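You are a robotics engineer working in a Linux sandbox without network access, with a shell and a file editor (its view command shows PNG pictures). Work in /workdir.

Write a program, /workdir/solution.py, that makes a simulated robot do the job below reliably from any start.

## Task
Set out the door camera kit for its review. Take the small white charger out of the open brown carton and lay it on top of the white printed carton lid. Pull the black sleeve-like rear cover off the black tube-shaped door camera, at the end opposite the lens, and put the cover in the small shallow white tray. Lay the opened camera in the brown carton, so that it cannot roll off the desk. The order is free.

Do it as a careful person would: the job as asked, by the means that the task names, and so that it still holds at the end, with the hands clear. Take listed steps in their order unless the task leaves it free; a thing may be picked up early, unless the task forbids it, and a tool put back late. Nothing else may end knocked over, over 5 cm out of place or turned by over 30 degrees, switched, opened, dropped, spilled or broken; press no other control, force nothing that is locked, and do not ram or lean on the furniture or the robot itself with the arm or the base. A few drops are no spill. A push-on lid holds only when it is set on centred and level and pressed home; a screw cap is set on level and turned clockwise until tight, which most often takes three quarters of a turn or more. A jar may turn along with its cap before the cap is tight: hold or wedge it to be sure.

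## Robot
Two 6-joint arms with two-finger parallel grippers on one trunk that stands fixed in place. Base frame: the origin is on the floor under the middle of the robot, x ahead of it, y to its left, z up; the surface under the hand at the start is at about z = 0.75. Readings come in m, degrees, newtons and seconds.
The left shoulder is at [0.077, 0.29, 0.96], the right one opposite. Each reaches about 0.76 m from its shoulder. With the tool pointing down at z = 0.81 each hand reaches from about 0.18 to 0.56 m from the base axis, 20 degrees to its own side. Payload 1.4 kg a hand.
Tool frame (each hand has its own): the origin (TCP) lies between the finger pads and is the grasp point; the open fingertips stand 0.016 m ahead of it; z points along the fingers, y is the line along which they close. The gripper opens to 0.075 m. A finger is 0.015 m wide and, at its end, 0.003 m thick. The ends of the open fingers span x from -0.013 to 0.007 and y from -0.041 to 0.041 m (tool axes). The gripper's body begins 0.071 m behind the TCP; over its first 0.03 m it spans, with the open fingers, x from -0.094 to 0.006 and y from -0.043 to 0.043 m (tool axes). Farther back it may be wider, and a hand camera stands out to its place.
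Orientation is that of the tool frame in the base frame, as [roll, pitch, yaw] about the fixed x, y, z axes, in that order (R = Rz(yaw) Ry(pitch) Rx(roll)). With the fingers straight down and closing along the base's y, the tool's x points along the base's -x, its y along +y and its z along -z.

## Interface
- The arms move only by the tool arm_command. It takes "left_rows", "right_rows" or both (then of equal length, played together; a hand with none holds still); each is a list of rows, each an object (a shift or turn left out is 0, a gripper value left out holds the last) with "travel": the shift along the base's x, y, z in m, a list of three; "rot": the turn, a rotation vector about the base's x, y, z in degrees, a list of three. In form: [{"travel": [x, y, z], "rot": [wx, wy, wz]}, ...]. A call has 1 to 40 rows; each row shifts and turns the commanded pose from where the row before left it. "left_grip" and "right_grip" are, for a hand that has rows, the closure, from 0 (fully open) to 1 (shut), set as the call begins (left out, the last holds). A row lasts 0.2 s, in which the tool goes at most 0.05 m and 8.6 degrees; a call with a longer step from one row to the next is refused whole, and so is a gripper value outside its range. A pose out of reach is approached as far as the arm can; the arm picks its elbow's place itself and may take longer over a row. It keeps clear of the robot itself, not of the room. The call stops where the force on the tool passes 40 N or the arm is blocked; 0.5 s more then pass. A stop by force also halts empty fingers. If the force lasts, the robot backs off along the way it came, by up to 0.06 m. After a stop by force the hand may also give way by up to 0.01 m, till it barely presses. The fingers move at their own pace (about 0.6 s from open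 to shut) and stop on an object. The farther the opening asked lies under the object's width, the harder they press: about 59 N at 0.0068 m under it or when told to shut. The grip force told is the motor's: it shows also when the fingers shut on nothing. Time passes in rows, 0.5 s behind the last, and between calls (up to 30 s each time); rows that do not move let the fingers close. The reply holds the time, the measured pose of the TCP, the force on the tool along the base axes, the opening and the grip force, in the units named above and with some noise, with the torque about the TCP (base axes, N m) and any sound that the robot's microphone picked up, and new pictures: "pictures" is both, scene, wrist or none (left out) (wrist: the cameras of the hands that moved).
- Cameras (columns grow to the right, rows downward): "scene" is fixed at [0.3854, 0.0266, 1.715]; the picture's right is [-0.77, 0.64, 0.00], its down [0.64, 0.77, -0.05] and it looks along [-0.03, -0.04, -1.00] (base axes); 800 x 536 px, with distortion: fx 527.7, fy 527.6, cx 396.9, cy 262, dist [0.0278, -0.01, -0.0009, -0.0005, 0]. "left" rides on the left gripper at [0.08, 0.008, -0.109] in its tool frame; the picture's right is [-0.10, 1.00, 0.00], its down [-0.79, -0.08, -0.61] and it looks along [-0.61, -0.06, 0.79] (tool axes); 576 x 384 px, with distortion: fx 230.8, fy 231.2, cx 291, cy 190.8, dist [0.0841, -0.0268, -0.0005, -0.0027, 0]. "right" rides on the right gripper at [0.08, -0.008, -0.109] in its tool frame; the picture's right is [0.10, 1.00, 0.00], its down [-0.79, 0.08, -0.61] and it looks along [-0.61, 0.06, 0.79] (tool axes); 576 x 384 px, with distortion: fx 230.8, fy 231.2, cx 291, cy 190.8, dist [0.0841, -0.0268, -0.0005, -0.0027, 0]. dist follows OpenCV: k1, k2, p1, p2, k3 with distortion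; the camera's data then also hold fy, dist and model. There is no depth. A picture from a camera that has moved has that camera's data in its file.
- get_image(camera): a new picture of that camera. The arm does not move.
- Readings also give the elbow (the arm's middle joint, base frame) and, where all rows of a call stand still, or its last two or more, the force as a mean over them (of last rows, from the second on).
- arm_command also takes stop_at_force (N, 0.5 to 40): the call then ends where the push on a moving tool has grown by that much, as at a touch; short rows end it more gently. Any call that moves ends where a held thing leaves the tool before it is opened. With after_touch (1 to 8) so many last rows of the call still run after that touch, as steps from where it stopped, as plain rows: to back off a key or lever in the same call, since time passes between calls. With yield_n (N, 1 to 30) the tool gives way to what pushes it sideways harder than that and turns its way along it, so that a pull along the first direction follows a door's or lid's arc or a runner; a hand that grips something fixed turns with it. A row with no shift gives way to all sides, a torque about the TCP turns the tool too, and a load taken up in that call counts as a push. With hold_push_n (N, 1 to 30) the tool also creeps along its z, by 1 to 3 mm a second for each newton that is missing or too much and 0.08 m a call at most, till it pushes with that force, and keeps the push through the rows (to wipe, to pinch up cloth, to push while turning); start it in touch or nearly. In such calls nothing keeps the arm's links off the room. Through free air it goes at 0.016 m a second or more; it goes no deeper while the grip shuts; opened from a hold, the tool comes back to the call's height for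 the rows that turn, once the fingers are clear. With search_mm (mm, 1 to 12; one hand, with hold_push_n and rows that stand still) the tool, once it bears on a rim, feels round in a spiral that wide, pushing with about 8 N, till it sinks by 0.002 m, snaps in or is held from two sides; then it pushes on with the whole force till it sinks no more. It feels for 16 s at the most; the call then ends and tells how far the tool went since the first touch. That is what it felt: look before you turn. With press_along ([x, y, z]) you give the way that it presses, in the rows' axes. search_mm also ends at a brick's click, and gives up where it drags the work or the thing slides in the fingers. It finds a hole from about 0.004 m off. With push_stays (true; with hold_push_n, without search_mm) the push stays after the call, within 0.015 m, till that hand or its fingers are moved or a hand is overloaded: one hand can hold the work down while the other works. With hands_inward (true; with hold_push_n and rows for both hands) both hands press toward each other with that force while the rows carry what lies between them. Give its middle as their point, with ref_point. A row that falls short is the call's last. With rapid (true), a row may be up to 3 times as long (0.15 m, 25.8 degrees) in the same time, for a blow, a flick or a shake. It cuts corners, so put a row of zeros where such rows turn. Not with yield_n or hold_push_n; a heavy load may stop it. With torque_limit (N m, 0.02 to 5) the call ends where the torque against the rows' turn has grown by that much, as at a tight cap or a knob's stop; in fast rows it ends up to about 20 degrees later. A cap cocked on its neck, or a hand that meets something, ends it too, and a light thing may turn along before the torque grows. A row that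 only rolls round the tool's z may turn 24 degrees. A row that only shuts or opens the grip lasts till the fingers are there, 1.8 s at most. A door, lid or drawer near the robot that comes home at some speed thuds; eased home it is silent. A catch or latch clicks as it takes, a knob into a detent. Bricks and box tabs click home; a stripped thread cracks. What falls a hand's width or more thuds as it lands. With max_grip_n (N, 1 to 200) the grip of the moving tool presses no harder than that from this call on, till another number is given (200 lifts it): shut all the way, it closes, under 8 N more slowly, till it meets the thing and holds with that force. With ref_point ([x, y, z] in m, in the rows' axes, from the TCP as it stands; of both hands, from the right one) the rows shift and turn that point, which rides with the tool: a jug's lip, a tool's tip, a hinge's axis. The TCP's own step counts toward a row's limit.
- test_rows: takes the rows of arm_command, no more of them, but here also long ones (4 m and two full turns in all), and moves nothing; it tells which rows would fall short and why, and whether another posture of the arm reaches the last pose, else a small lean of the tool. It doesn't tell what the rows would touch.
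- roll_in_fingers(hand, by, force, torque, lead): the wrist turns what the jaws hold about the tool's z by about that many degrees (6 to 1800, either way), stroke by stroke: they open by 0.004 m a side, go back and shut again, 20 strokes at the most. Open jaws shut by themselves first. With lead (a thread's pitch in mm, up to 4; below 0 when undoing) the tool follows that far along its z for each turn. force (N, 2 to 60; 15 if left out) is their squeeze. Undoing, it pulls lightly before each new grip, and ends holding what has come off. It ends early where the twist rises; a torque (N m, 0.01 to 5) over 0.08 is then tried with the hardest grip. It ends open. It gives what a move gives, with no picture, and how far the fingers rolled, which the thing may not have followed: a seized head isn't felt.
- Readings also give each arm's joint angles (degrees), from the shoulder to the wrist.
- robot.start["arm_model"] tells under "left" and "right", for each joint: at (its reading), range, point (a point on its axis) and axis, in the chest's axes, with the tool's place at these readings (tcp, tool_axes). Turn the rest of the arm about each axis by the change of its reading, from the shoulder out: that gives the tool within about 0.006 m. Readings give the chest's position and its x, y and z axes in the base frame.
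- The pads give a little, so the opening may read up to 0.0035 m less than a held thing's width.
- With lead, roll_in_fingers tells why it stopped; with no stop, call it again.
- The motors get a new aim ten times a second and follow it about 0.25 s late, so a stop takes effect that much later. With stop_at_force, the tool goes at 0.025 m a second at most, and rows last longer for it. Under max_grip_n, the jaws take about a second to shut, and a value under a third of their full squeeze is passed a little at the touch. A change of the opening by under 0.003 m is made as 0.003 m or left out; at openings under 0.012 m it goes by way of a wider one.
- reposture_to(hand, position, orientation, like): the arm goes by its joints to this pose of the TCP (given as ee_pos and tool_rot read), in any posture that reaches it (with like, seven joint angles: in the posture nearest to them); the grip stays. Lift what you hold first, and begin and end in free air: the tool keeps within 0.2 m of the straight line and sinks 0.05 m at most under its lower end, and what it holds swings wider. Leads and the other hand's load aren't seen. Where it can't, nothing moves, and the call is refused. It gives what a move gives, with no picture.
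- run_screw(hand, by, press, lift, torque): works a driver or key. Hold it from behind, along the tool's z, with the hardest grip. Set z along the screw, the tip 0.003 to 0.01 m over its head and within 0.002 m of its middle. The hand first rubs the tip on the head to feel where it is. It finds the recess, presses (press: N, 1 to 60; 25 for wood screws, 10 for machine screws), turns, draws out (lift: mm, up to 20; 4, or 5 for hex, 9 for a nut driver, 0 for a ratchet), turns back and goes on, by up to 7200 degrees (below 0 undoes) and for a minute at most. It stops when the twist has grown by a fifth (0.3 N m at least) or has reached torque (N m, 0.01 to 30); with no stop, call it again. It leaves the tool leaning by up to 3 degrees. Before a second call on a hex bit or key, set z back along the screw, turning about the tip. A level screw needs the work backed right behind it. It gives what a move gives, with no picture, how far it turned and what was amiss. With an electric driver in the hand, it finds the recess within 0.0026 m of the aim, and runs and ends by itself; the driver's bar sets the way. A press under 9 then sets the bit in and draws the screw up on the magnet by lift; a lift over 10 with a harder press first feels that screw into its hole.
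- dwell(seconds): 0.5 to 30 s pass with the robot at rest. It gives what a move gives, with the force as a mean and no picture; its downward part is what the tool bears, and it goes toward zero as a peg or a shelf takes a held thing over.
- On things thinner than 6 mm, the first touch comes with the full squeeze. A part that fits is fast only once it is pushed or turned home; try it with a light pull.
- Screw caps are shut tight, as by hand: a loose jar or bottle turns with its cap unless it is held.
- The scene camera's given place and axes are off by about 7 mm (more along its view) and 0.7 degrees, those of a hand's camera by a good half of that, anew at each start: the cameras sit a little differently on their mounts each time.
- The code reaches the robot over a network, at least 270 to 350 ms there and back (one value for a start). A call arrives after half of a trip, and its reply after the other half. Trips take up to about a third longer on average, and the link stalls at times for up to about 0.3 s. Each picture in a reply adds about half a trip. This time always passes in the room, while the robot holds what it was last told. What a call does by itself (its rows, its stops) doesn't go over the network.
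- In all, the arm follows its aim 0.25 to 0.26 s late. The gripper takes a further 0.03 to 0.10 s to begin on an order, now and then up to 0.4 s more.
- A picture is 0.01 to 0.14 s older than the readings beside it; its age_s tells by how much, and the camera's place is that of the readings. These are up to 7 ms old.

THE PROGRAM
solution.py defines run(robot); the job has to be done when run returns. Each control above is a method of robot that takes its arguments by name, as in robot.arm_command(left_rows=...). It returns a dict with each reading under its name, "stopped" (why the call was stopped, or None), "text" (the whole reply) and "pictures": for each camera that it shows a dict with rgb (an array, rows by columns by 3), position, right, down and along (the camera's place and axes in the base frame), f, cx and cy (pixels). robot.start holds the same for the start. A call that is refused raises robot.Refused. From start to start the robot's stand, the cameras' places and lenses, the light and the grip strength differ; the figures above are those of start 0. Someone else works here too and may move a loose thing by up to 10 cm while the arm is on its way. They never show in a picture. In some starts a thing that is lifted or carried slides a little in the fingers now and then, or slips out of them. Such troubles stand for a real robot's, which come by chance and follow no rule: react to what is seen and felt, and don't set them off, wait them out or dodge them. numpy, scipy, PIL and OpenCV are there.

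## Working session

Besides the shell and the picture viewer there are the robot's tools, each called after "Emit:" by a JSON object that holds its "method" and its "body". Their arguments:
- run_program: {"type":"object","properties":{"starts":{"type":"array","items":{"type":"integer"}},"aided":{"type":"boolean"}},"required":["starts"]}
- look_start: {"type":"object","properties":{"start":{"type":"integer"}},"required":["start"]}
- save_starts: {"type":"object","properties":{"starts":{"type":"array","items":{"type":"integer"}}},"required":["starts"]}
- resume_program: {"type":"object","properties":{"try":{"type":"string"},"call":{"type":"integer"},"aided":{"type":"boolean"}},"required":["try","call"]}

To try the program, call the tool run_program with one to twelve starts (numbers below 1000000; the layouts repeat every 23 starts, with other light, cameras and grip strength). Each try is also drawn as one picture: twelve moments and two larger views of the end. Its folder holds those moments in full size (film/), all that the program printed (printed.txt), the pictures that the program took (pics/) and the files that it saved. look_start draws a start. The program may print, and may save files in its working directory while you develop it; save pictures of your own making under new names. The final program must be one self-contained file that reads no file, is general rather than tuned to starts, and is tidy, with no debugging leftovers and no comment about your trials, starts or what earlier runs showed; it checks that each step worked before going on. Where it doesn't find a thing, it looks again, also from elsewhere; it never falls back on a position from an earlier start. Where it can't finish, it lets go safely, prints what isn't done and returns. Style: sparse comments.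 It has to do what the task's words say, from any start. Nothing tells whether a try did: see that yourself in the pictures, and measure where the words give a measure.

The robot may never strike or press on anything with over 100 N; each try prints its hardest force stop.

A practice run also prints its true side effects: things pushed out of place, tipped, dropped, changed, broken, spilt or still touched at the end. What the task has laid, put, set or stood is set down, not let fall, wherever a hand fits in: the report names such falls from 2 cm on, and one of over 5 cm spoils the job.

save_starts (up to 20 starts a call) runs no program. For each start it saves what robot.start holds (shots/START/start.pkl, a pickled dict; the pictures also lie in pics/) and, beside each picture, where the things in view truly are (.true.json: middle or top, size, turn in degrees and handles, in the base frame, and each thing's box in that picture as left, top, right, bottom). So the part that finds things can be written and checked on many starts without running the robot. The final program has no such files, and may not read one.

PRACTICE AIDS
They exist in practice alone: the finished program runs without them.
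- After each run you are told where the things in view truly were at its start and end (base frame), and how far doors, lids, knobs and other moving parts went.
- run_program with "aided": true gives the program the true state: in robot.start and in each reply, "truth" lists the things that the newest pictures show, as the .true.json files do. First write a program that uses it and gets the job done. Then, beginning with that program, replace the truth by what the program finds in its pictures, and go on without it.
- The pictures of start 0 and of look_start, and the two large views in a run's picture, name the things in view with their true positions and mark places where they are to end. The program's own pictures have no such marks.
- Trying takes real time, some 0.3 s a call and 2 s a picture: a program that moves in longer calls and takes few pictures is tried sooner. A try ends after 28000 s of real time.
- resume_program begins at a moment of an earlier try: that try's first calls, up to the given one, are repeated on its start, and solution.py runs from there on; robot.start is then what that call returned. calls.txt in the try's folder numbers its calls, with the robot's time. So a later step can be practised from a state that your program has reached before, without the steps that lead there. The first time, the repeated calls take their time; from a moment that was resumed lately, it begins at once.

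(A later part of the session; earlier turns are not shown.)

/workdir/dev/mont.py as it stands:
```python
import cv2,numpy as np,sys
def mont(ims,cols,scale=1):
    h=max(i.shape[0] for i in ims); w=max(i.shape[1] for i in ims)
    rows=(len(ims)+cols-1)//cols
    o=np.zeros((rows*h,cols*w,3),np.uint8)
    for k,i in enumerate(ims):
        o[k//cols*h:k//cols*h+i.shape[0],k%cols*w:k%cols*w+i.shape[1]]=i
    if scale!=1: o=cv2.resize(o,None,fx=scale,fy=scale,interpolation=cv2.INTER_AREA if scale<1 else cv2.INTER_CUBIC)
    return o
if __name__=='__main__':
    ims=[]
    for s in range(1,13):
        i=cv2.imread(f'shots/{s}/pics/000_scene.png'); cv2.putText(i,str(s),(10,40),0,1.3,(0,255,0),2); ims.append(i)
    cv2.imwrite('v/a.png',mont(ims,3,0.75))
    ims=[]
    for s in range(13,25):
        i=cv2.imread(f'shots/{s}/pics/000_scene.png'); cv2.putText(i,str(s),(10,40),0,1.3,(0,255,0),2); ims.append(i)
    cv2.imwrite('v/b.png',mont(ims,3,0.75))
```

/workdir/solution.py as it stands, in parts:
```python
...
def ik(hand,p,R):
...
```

View /workdir/v/a.png

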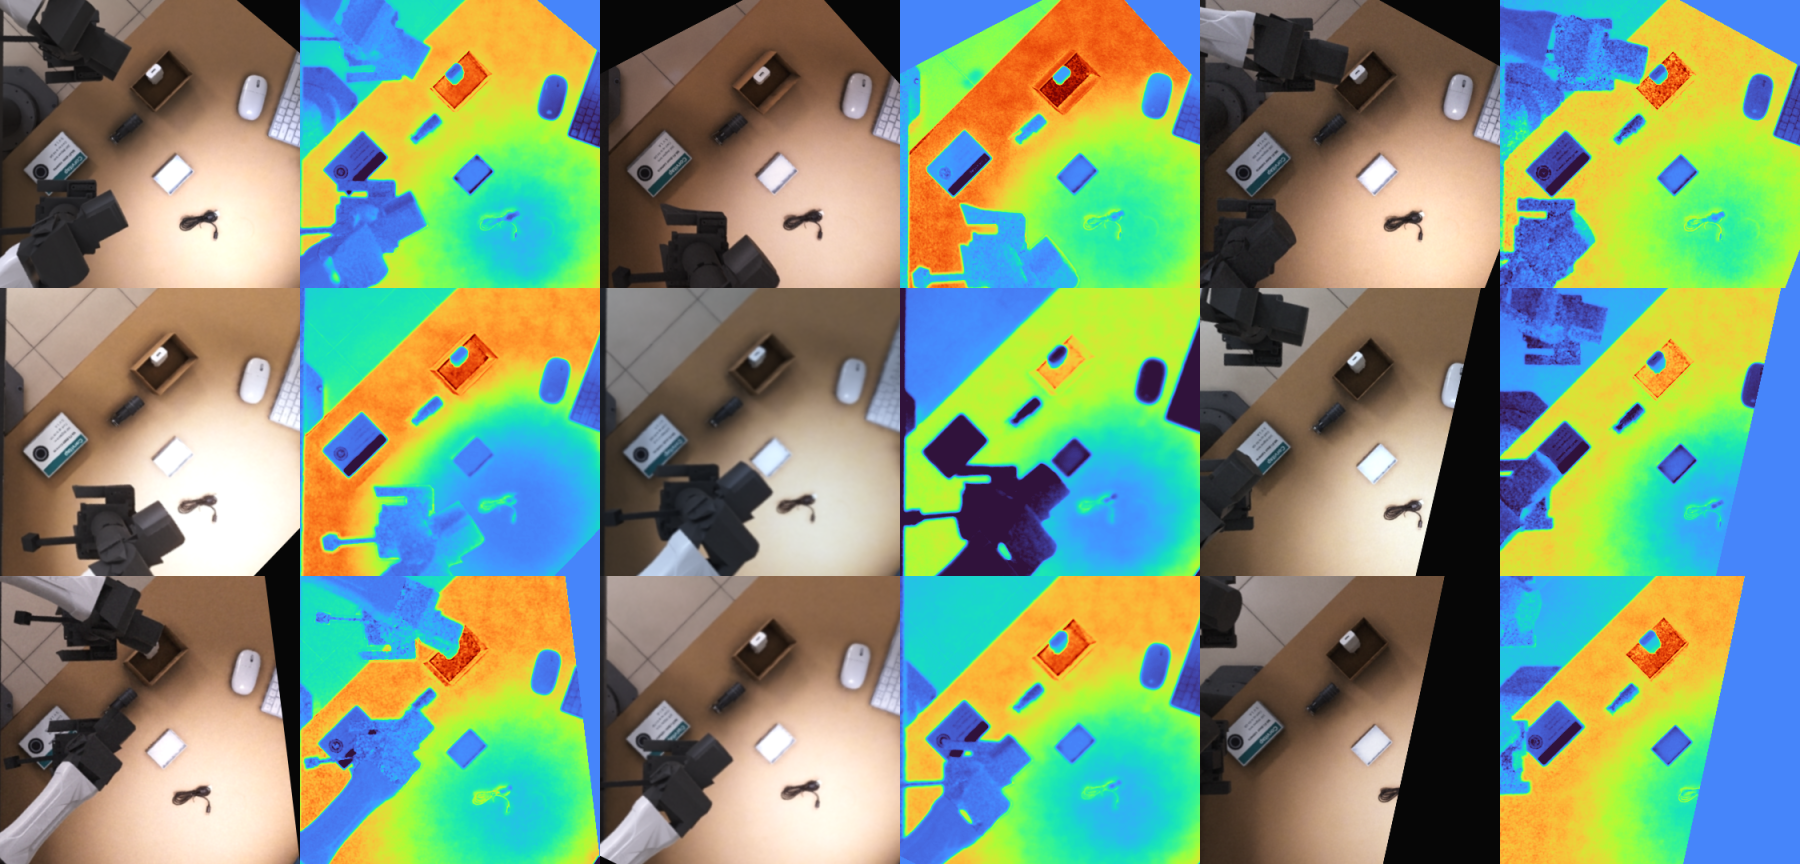

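```bash
mkdir -p /workdir/src; cd /workdir; cat > src/a_head.py <<'E'
"""Sets out the door camera kit: charger on the lid, rear cover in the tray, camera in the carton."""
import itertools
import math

import cv2
import numpy as np
from scipy.spatial.transform import Rotation

DESK = 0.75
UP = np.array([0.0, 0.0, 1.0])
HANDS = ("left", "right")
SIDE = {"left": 1, "right": -1}
OTHER = {"left": "right", "right": "left"}


class Retry(Exception):
    """A step did not work; the desk has to be looked over again."""


# ---------------------------------------------------------------- geometry

def turn(heading=0.0, roll=0.0, dip=0.0):
    """Frame whose x points along a heading and dips below level; roll is about the heading."""
    h, r, d = math.radians(heading), math.radians(roll), math.radians(dip)
    ch, sh, cr, sr, cd, sd = math.cos(h), math.sin(h), math.cos(r), math.sin(r), math.cos(d), math.sin(d)
    return (np.array([[ch, -sh * cr, sh * sr], [sh, ch * cr, -ch * sr], [0, sr, cr]])
            @ np.array([[cd, 0, sd], [0, 1, 0], [-sd, 0, cd]]))


def tool(heading, tilt=0.0, roll=0.0):
    """Fingers down, then tilted toward a heading and rolled about it; they close across it."""
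    return turn(heading, roll, -tilt) * [-1, 1, -1]


def spin(vector):
    return Rotation.from_rotvec(vector).as_matrix()


def angle_between(a, b):
    return Rotation.from_matrix(a @ b.T).as_rotvec(degrees=True)


def heading_of(v):
    return math.degrees(math.atan2(v[1], v[0]))


def wrap(angle):
    return (angle + 180) % 360 - 180


def norm(v):
    return float(np.linalg.norm(v))


class Pose:
    def __init__(self, p, R=np.eye(3)):
        self.p, self.R = np.array(p, float), R

    def __call__(self, points):
        return np.asarray(points) @ self.R.T + self.p

    def __mul__(self, other):
        return Pose(self(other.p), self.R @ other.R)

    def __add__(self, shift):
        return Pose(self.p + shift, self.R)

    @property
    def inv(self):
        return Pose(-self.p @ self.R, self.R.T)

    @property
    def heading(self):
        return heading_of(self.R[:, 0])


# ---------------------------------------------------------------- the kit

def block(x0, x1, width, z0, z1):
    return np.array(list(itertools.product((x0, x1), (-width / 2, width / 2), (z0, z1))))


def lathe(*profile):
    a = np.linspace(0, 2 * np.pi, 24, endpoint=False)
    return np.vstack([np.c_[np.full(24, x), r * np.cos(a), r * np.sin(a)] for x, r in profile])


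def rounded(x, width, thickness, radius):
    a = np.radians(np.add.outer([0, 90, 180, 270], [1, 30, 60, 89]).ravel())
    y = np.sign(np.cos(a)) * (width / 2 - radius) + radius * np.cos(a)
    z = np.sign(np.sin(a)) * (thickness / 2 - radius) + radius * np.sin(a)
    return np.c_[np.full(16, x), y, z]


# Boxes have their origin in the middle of the foot. The camera's x runs from the lens to the
# rear, the cover's from the open end to the shut one, the charger's from the socket to the pins.
BOXES = {"carton": (0.130, 0.085, 0.050), "lid": (0.136, 0.091, 0.022), "tray": (0.085, 0.060, 0.010)}
FRONT = [lathe((-0.049, 0.006), (-0.0455, 0.015), (-0.0415, 0.015)), lathe((-0.0415, 0.010), (-0.029, 0.010)),
         lathe((-0.029, 0.0115), (0.001, 0.0118)), lathe((0.001, 0.0175), (0.006, 0.0175))]
SHAPES = {
    **{name: [block(-x / 2, x / 2, y, 0, z)] for name, (x, y, z) in BOXES.items()},
    "camera": FRONT + [lathe((0.006, 0.0155), (0.042, 0.0155))],
    "opened camera": FRONT + [lathe((0.006, 0.012), (0.0295, 0.012))],
    "cover": [lathe((-0.018, 0.0155), (0.018, 0.0155))],
    "charger": [np.vstack([rounded(x, 0.038, 0.022, 0.005) for x in (-0.032, 0.004)]),
                np.vstack([rounded(x, 0.034, 0.014, 0.0065) for x in (0.004, 0.018)])],
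}
POINTS = {name: np.vstack(parts) for name, parts in SHAPES.items()}
POINTS["charger"] = np.vstack([POINTS["charger"], block(0.018, 0.032, 0.022, -0.002, 0.002)])
COVER_AT = 0.024
WAIST_AT = -0.017
GOALS = {"charger": "lid", "cover": "tray", "opened camera": "carton"}
FLOORS = {"lid": 0.022, "tray": 0.0015, "carton": 0.002}


def resting(name, xy, R, floor=DESK):
    """The pose in which a thing, turned by R, touches a level floor."""
    return Pose([xy[0], xy[1], floor - (POINTS[name] @ R[2]).min()], R)


def within(point, name, pose, margin=0.0):
    x, y, _ = pose.inv(point)
    return abs(x) < BOXES[name][0] / 2 - margin and abs(y) < BOXES[name][1] / 2 - margin

E
cat > src/c_motion.py <<'E'

# ---------------------------------------------------------------- reach and clearance

JOINT_RANGE = np.array([[-148, 173], [-88, 118], [20, 175], [-88, 88], [2, 178], [-118, 118]])
FULL_OPENING = 0.075


def shoulder(hand):
    return np.array([0.06, 0.3 * SIDE[hand], 0.96])


def bearing(hand, point):
    return heading_of(point - shoulder(hand))


def reach_margin(hand, pose):
    """Degrees left to the nearest joint limit in this pose of the tool; below 0 if out of reach."""
    upper, fore = 0.264, 0.2522
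    wrist = pose([-0.044, 0, -0.1663]) - shoulder(hand)
    azimuth = heading_of(wrist)
    m = turn(-azimuth) @ pose.R
    pitch = math.atan2(-m[2, 2], m[0, 2])
    out = math.hypot(wrist[0], wrist[1]) - 0.02 - 0.074 * math.cos(pitch)
    high = wrist[2] + 0.074 * math.sin(pitch)
    c = (out * out + high * high - upper ** 2 - fore ** 2) / (2 * upper * fore)
    if abs(c) >= 1:
        return -20 - 100 * (abs(c) - 1)
    bend = math.acos(c)
    lift = math.atan2(out, high) - math.atan2(fore * math.sin(bend), upper + fore * math.cos(bend))
    q = np.degrees([0, lift, bend, pitch - lift - bend, math.asin(np.clip(m[1, 2], -1, 1)),
                    math.atan2(m[1, 0], m[1, 1])]) + [-SIDE[hand] * azimuth, 0, 13.8, 76.2, 90, 0]
    return min((q - JOINT_RANGE[:, 0]).min(), (JOINT_RANGE[:, 1] - q).min())


def hand_points(opening):
    """Points on the fingers, the gripper's body and the hand camera, in the tool frame."""
    points = []
    for z in np.arange(0.016, -0.06, -0.008):
        back = np.interp(z, [-0.06, -0.035, 0.016], [-0.09, -0.044, -0.002])
        thick = np.interp(z, [-0.06, 0.016], [0.021, 0.003])
        for x in np.linspace(back, 0.006, 2 + int((0.006 - back) / 0.012)):
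            points += [(x, s * (opening / 2 + t), z) for s in (-1, 1) for t in (0, thick)]
    points += itertools.product((-0.094, -0.044, 0.006), (-0.043, 0, 0.043), (-0.071, -0.1))
    points += itertools.product((0.07, 0.105), (-0.025, 0, 0.025), (-0.095, -0.135))
    return np.array(points)


def obstacles(world, without=()):
    """Upright slabs (pose, half length, half width, top) for the known things."""
    slabs = []
    for name, pose in world.items():
        if name in without:
            continue
        if name in ("carton", "tray"):
            x, y, z = BOXES[name]
            walls = [([s * x / 2, 0, 0], 0.001, y / 2) for s in (-1, 1)] + [([0, s * y / 2, 0], x / 2, 0.001) for s in (-1, 1)]
            slabs += [(Pose(pose(at), turn(pose.heading)), hx, hy, pose.p[2] + z) for at, hx, hy in walls]
        else:
            frame = Pose(pose.p, turn(pose.heading))
            points = frame.inv(pose(POINTS[name]))
            low, high = points.min(0), points.max(0)
            slabs.append((Pose(frame((low + high) / 2), frame.R), *(high - low)[:2] / 2, pose.p[2] + high[2]))
    return slabs


def clearance(points, slabs):
    least = 1.0
    for frame, hx, hy, top in slabs:
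        local = (points - frame.p) @ frame.R
        gaps = np.c_[np.abs(local[:, :2]) - [hx, hy], points[:, 2] - top]
        least = min(least, (np.linalg.norm(np.maximum(gaps, 0), axis=1) + np.minimum(gaps.max(1), 0)).min())
    return least


# ---------------------------------------------------------------- the arms

class Arms:
    def __init__(self, robot):
        self.robot = robot
        self.reading = robot.start
        self.aim = {hand: self.pose(hand) for hand in HANDS}
        self.held = {}

    def pose(self, hand):
        R = Rotation.from_euler("xyz", self.reading[hand + "_tool_rot"], degrees=True).as_matrix()
        return Pose(self.reading[hand + "_ee_pos"], R)

    def opening(self, hand):
        return self.reading[hand + "_opening"]

    def picture(self, camera):
        return self.robot.get_image(camera=camera)["pictures"][camera]

    def play(self, paths, **options):
        """Runs lists of poses, one row each, and checks that nothing was met or lost."""
        count = max(map(len, paths.values()))
        for first in range(0, count, 40):
            rows = {}
            for hand, path in paths.items():
                rows[hand + "_rows"] = []
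                for k in range(first, min(count, first + 40)):
                    pose, before = path[min(k, len(path) - 1)], self.aim[hand]
                    rows[hand + "_rows"].append({"travel": (pose.p - before.p).tolist(),
                                                 "rot": angle_between(pose.R, before.R).tolist()})
                    self.aim[hand] = pose
            try:
                self.reading = self.robot.arm_command(**rows, **options)
                stopped = self.reading["stopped"]
            except self.robot.Refused as refusal:
                stopped = str(refusal)
            lost = [hand for hand, load in self.held.items() if self.opening(hand) < load.width - 0.009]
            if stopped:
                self.aim.update({hand: self.pose(hand) for hand in paths})
            if lost:
                raise Retry(" and ".join(f"the {self.held.pop(hand).name} slipped out" for hand in lost))
            if stopped:
                raise Retry(f"the arm was stopped: {stopped}")

    def line(self, hand, goal, step=0.015):
        start = self.aim[hand]
        twist = angle_between(goal.R, start.R)
        count = max(1, math.ceil(norm(goal.p - start.p) / step), math.ceil(norm(twist) / 6))
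        return [Pose(start.p + t * (goal.p - start.p), spin(np.radians(t * twist)) @ start.R)
                for t in np.arange(1, count + 1) / count]

    def arc(self, hand, goal, step=0.03):
        """A path that turns the tool the way round that the wrist allows."""
        def angles(pose):
            h, roll, dip = Rotation.from_matrix(pose.R * [-1, 1, -1]).as_euler("ZXY", degrees=True)
            return np.array([bearing(hand, pose.p) + wrap(h - bearing(hand, pose.p)), -dip, roll])

        start = self.aim[hand]
        a, b = angles(start), angles(goal)
        count = max(1, math.ceil(norm(goal.p - start.p) / step), math.ceil(np.abs(b - a).sum() / 8))
        return [Pose(start.p + t * (goal.p - start.p), tool(*(a + t * (b - a))))
                for t in np.arange(1, count + 1) / count]

    def resync(self, hand):
        if norm(self.aim[hand].p - self.pose(hand).p) > 0.03:
            self.aim[hand] = self.pose(hand)

    def travel(self, hand, goal, **options):
        self.resync(hand)
        self.play({hand: self.arc(hand, goal)}, **options)

    def shift(self, hand, by, step=0.015):
        self.play({hand: self.line(hand, self.aim[hand] + by, step)})

    def settle(self, hand, goal, tolerance=0.002, tries=3):
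        """Corrects the aim until the soft joints have brought the tool to the goal."""
        for _ in range(tries):
            now, aim = self.pose(hand), self.aim[hand]
            if norm(goal.p - now.p) < tolerance and norm(angle_between(goal.R, now.R)) < 2:
                break
            self.play({hand: self.line(hand, Pose(aim.p + goal.p - now.p, goal.R @ now.R.T @ aim.R), 0.008)})
        return norm(goal.p - self.pose(hand).p)

    def approach(self, hand, goal, back=UP, tries=3):
        """Comes in along a straight line, shedding the joints' lag before the last stretch."""
        self.play({hand: self.line(hand, goal + 0.022 * back)})
        self.settle(hand, goal + 0.012 * back, tries=1)
        return self.settle(hand, goal, tries=tries)

    def jaws(self, hand, opening):
        closure = float(np.clip(1 - opening / FULL_OPENING, 0, 1))
        self.play({hand: [self.aim[hand]] * 3}, **{hand + "_grip": closure})
        return self.opening(hand)

    def rise(self, hand, height):
        """Lifts straight up as far as the arm reaches, then draws in while lifting."""
        self.resync(hand)
        pose, path = self.aim[hand], []
        while pose.p[2] < height - 0.002:
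            pose = pose + min(0.015, height - pose.p[2]) * UP
            for _ in range(4):
                if reach_margin(hand, pose) < 3:
                    pose = pose + -0.004 * turn(bearing(hand, pose.p))[:, 0]
            path.append(pose)
        if path:
            self.play({hand: path})

    def park(self):
        for hand in HANDS:
            self.rise(hand, 0.88)
        goals = {hand: Pose([0.24, 0.50 * SIDE[hand], 0.98], tool(45 * SIDE[hand], 10)) for hand in HANDS}
        paths = {hand: self.arc(hand, goals[hand], 0.04) for hand in HANDS if norm(self.pose(hand).p - goals[hand].p) > 0.03}
        if paths:
            self.play(paths)

E
cat > dev/aided1.py <<'E'

import pickle
class Load:
    def __init__(s,name,width,grip): s.name,s.width,s.grip=name,width,grip
class Spy:
    def __init__(s,robot): s.r=robot; s.start=robot.start; s.Refused=robot.Refused; s.log=[]; s.tag='start'; s.truth={}; s.take(robot.start,'start',{})
    def take(s,r,k,kw):
        for t in r.get('truth',[]): s.truth[t['name']]=t
        s.log.append(dict(tag=s.tag,call=k,kw={a:b for a,b in kw.items() if 'rows' not in a},r=r))
    def __getattr__(s,k):
        def f(**kw):
            r=getattr(s.r,k)(**kw); s.take(r,k,kw); return r
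        return f
def true_world(spy):
    T=spy.truth; w={}
    for n,k in (('carton','camera carton'),('lid','carton lid'),('tray','parts tray')):
        if k in T: w[n]=Pose(T[k]['centre'][:2]+[DESK],turn(T[k]['yaw']+180))
    c=np.array(T['door camera']['centre']); 
    w['camera']=Pose(c,turn(heading_of(np.array(T['rear cover']['centre'])-np.array(T['fisheye lens']['centre'])),0,-3))
    t=T['usb charger']; w['charger']=Pose(t['centre'],turn(t['yaw']+90,0,90-t['tilt']))
    return w
def look(A,spy,hand,tag):
    spy.tag=tag; A.picture(hand); spy.tag=''; return true_world(spy)
def best(hand,cands,need=12):
    sc=[(min(reach_margin(hand,c),reach_margin(hand,c+0.05*UP)),i) for i,c in enumerate(cands)]
    for m,i in sc:
        if m>need: return i
    return max(sc)[1]
def pick(A,spy,hand,name,grasps,opening):
    w=true_world(spy)
    for _ in range(3):
        gs=grasps(w[name]); g=gs[best(hand,gs)]
        hv=g+0.055*UP
        A.travel(hand,g+0.09*UP+-0.02*turn(bearing(hand,g.p))[:,0],**{hand+'_grip':1-opening/0.075}); A.travel(hand,hv)
        old=w[name]; w=look(A,spy,hand,'hover '+name)
        if norm(old.p-w[name].p)<0.01: break
        print('MOVED',name,old.p,w[name].p)
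    A.approach(hand,g); look(A,spy,hand,'at '+name)
    op=A.jaws(hand,0); print('grip',name,op)
    if op<0.015: raise Retry('missed')
    A.held[hand]=Load(name,op,g.inv*w[name]); look(A,spy,hand,'gripped '+name)
def place(A,spy,hand,Rs,tilt):
    load=A.held[hand]; name=load.name; goal=GOALS[name]; w=true_world(spy)
    for _ in range(3):
        G=w[goal]; b=bearing(hand,G.p)
        cs=[resting(name,G.p+(0.012*turn(G.heading)[:,0] if name=='opened camera' else 0),R,DESK+FLOORS[goal])*load.grip.inv for R in Rs(G)]
        c=cs[best(hand,cs)]
        vs=[]
        for t in (5,15,25,35):
            R=tool(b,t); d=R@[-0.2,0,0.98]
            vs.append(Pose(G.p+0.02*UP-0.235*d-R@[0.08,0,-0.109],R))
        v=vs[best(hand,vs,5)]
        A.travel(hand,v); w=look(A,spy,hand,'over '+goal)
        if norm(G.p-w[goal].p)<0.01: break
        print('MOVED',goal,G.p,w[goal].p)
    A.travel(hand,c+0.06*UP); look(A,spy,hand,'hover '+goal)
    A.approach(hand,c+-0.002*UP,tries=2); look(A,spy,hand,'at '+goal)
    del A.held[hand]; A.jaws(hand,load.width+0.012); A.rise(hand,c.p[2]+0.07); look(A,spy,hand,'left '+goal)
    A.rise(hand,0.88); A.travel(hand,v); look(A,spy,hand,'after '+goal)
def run(robot):
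    spy=Spy(robot); A=Arms(spy)
    try:
        A.park(); look(A,spy,'scene','survey')
        pick(A,spy,'left','charger',lambda c:[Pose(c([-0.019,0,0]),tool(c.heading,a)) for a in (10,14,18,22,26,30,35)],0.066)
        A.rise('left',0.885); look(A,spy,'left','lifted charger')
        place(A,spy,'left',lambda G:[turn(G.heading+h,0,d) for h in (180,-135,-90) for d in (24,30,36)],0)
        A.park(); look(A,spy,'scene','survey2')
        pick(A,spy,'left','camera',lambda c:[Pose(c([WAIST_AT,0,0])+0.006*UP,tool(c.heading,28,b)) for b in (0,-5,-10,-15,-20,-25,-30)],0.056)
        A.rise('left',0.85); look(A,spy,'left','lifted camera')
        C=Pose([0.45,-0.06,0.845],turn(-105,15)); e=C.R[:,0]
        A.travel('left',C*Pose([WAIST_AT,0,0.006],tool(0,28,0)))
        A.travel('right',Pose([0.36,-0.28,0.90],tool(60,40)),right_grip=0.15)
        look(A,spy,'left','show'); 
        C=A.pose('left')*A.held['left'].grip
        g=Pose(C([0.028,0,0]),tool(75,65,-15))
        A.travel('right',Pose(g.p+0.05*e+0.02*UP,tool(75,40,-15))); look(A,spy,'right','cover 40')
        A.travel('right',g+0.05*e); look(A,spy,'right','cover far')
        if spy.log[-1]['r'].get('truth') and 'rear cover' in spy.truth: g=Pose(np.array(spy.truth['rear cover']['centre'])+0.005*e,g.R)
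        A.approach('right',g,e); look(A,spy,'right','at cover'); look(A,spy,'left','at cover')
        op=A.jaws('right',0); print('grip cover',op)
        A.held['right']=Load('cover',op,g.inv*Pose(g.p-0.005*e,turn(-105,15)))
        d0=A.pose('right').p-A.pose('left').p
        A.shift('right',0.08*e,0.005); print('pulled',(A.pose('right').p-A.pose('left').p-d0)@e,'pop' in A.reading['text'])
        A.held['left'].name='opened camera'
        look(A,spy,'right','pulled'); look(A,spy,'left','pulled')
        A.travel('right',Pose([0.40,-0.25,0.85],tool(45,40)))
        A.rise('left',0.87)
        place(A,spy,'left',lambda G:[turn(G.heading,b,-3) for b in (0,-5,-10,-15,-20,5,10)],0)
        A.travel('left',Pose([0.3,0.4,0.95],tool(20,10)))
        place(A,spy,'right',lambda G:[turn(G.heading+180+h,b,-d) for h in (0,-20) for d in (20,25,15) for b in (0,15,-15)],0)
    except Retry as e:
        print('RETRY',e, A.reading['stopped'],[l for l in A.reading['text'].split('\n') if 'heard' in l], 'after',[l['tag'] for l in spy.log if l['tag']][-1])
        for h in HANDS: look(A,spy,h,'trouble')
    finally:
        try:
            A.held={}; A.park(); look(A,spy,'scene','final')
        finally:
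            for l in spy.log:
                l['r']=dict(l['r'])
            pickle.dump(spy.log,open('log.pkl','wb'))
E
cat src/a_head.py src/c_motion.py dev/aided1.py > solution.py; cat > dev/t.py <<'E'
import solution as S, lib0, numpy as np
rng=np.random.default_rng(0)
for k in range(8):
    h=('left','right')[k%2]; p=[rng.uniform(.3,.5),rng.uniform(-.1,.1),.85]; a=(rng.uniform(-90,90),rng.uniform(0,50),rng.uniform(-20,20))
    print(np.abs(S.tool(*a)-lib0.tool(*a)).max().round(6),round(S.reach_margin(h,S.Pose(p,S.tool(*a))),1),lib0.ik(h,p,lib0.tool(*a)))
E
python3 dev/t.py
```

```text
0.0 18.2 [ 49.326   62.7928  39.6997  69.8544  99.9859 -34.0591]
0.0 45.9 [31.2021 49.9488 65.8694 38.7838 69.9953 -1.3176]
0.0 -79.5 None
0.0 30.7 [ 54.3891  46.4305  68.0557  57.3414 102.9719  45.5886]
0.0 14.3 [ 63.2852  50.1976  63.1661  73.7529 121.9506  94.6976]
0.0 52.7 [ 45.935   43.783   76.5302  35.3823  64.3804 -33.1518]
0.0 69.4 [ 37.338   34.5879  93.7731  18.6277  74.5158 -24.0609]
0.0 46.7 [ 40.0745  16.318  128.2988  -8.8376  72.2166 -25.217 ]
```

Emit:
{"method": "run_program", "body": {"starts": [1], "aided": true}}

```text
start 1: the program ran to its end; ended at 141 s after 94 calls; force stops 0; side effects: none; picture: runs/005_start1/film.png
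truly, at the start (base frame, m): usb charger middle [0.539, 0.182, 0.779], turned -135.0 degrees; carton lid middle [0.29, -0.035, 0.761], turned -135.0 degrees; door camera middle [0.467, 0.052, 0.767], turned 131.0 degrees; camera carton middle [0.551, 0.171, 0.775], turned -135.0 degrees; rear cover middle [0.485, 0.069, 0.769], turned 131.0 degrees; camera antenna middle [0.441, 0.045, 0.757], turned to 0.9 degrees (shut 0.0, open 90.0); focus ring middle [0.444, 0.03, 0.765], turned to 60.0 degrees (shut 0.0, open 120.0); fisheye lens middle [0.437, 0.023, 0.765], turned -19.0 degrees; parts tray middle [0.587, -0.064, 0.755], turned -135.0 degrees; power bank middle [0.294, -0.443, 0.761], turned -65.0 degrees
truly, at the end (base frame, m): usb charger middle [0.291, -0.025, 0.783], turned 136.0 degrees; carton lid middle [0.29, -0.035, 0.761], turned -135.0 degrees; door camera middle [0.554, 0.18, 0.769], turned 135.0 degrees; camera carton middle [0.545, 0.176, 0.775], turned -136.0 degrees; power bank button middle [0.277, -0.467, 0.773], slid to -0.0 (shut 0.0, open 0.002); power bank middle [0.294, -0.443, 0.761], turned -65.0 degrees; mains switch middle [0.301, -0.66, 0.795], turned to -11.0 degrees (shut -11.0, open 11.0); pen middle [0.141, -0.693, 0.755], turned -115.0 degrees; stubby screwdriver middle [0.191, -0.785, 0.766], turned -25.0 degrees; back leaf middle [0.568, -0.519, 0.81], turned to 28.0 degrees (shut 0.0, open 28.0); caution sign middle [0.569, -0.489, 0.81], turned 179.0 degrees; usb stick middle [0.283, -0.849, 0.754], turned -105.0 degrees
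truly, parts that move: camera antenna turns from 0 (shut) to 90 (open) degrees: 0.9 at the start, 0.8 to 1.1 on the way, 0.9 at the end; focus ring turns from 0 (shut) to 120 (open) degrees: 60 at the start, 60 to 60 on the way, 60 at the end; power bank button slides from 0 (shut) to 2 (open) mm: -0 at the start, -0 to -0 on the way, -0 at the end; mains switch turns from -11 (shut) to 11 (open) degrees: -11 at the start, -11 to -11 on the way, -11 at the end; back leaf turns from 0 (shut) to 28 (open) degrees: 28 at the start, 28 to 28 on the way, 28 at the end; left mouse button turns from 0 (shut) to 2 (open) degrees: -0 at the start, -0 to -0 on the way, -0 at the end; right mouse button turns from 0 (shut) to 2 (open) degrees: -0 at the start, -0 to -0 on the way, -0 at the end; scroll wheel turns from 0 (shut) to 360 (open) degrees: -0 at the start, -0 to -0 on the way, -0 at the end
grip charger 0.0374
grip camera 0.0333
grip cover 0.0302
pulled 0.047763058331709934 True
```

```bash
cd /workdir; cat > dev/show.py <<'E'
import sys,pickle,cv2,numpy as np
from mont import mont
run=sys.argv[1]; log=pickle.load(open(f'{run}/log.pkl','rb'))
pat=sys.argv[2] if len(sys.argv)>2 else ''
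import re
ims=[]
for k,l in enumerate(log[1:],1):
    for c,p in l['r'].get('pictures',{}).items():
        if not re.search(pat,l['tag']+' '+c): continue
        i=(255*(p['rgb'][:,:,::-1]/255.)**.65).astype(np.uint8); i=cv2.resize(i,(576,384),interpolation=cv2.INTER_AREA)
        cv2.putText(i,f"{k} {l['tag']} {c}",(5,372),0,0.75,(0,255,0),2); ims.append(i)
cols=int(sys.argv[3]) if len(sys.argv)>3 else 5
cv2.imwrite('v/a.png',mont(ims,cols,min(1,1900/576/cols)))
E
python3 dev/show.py runs/005_start1
```

```text
(no output)
```

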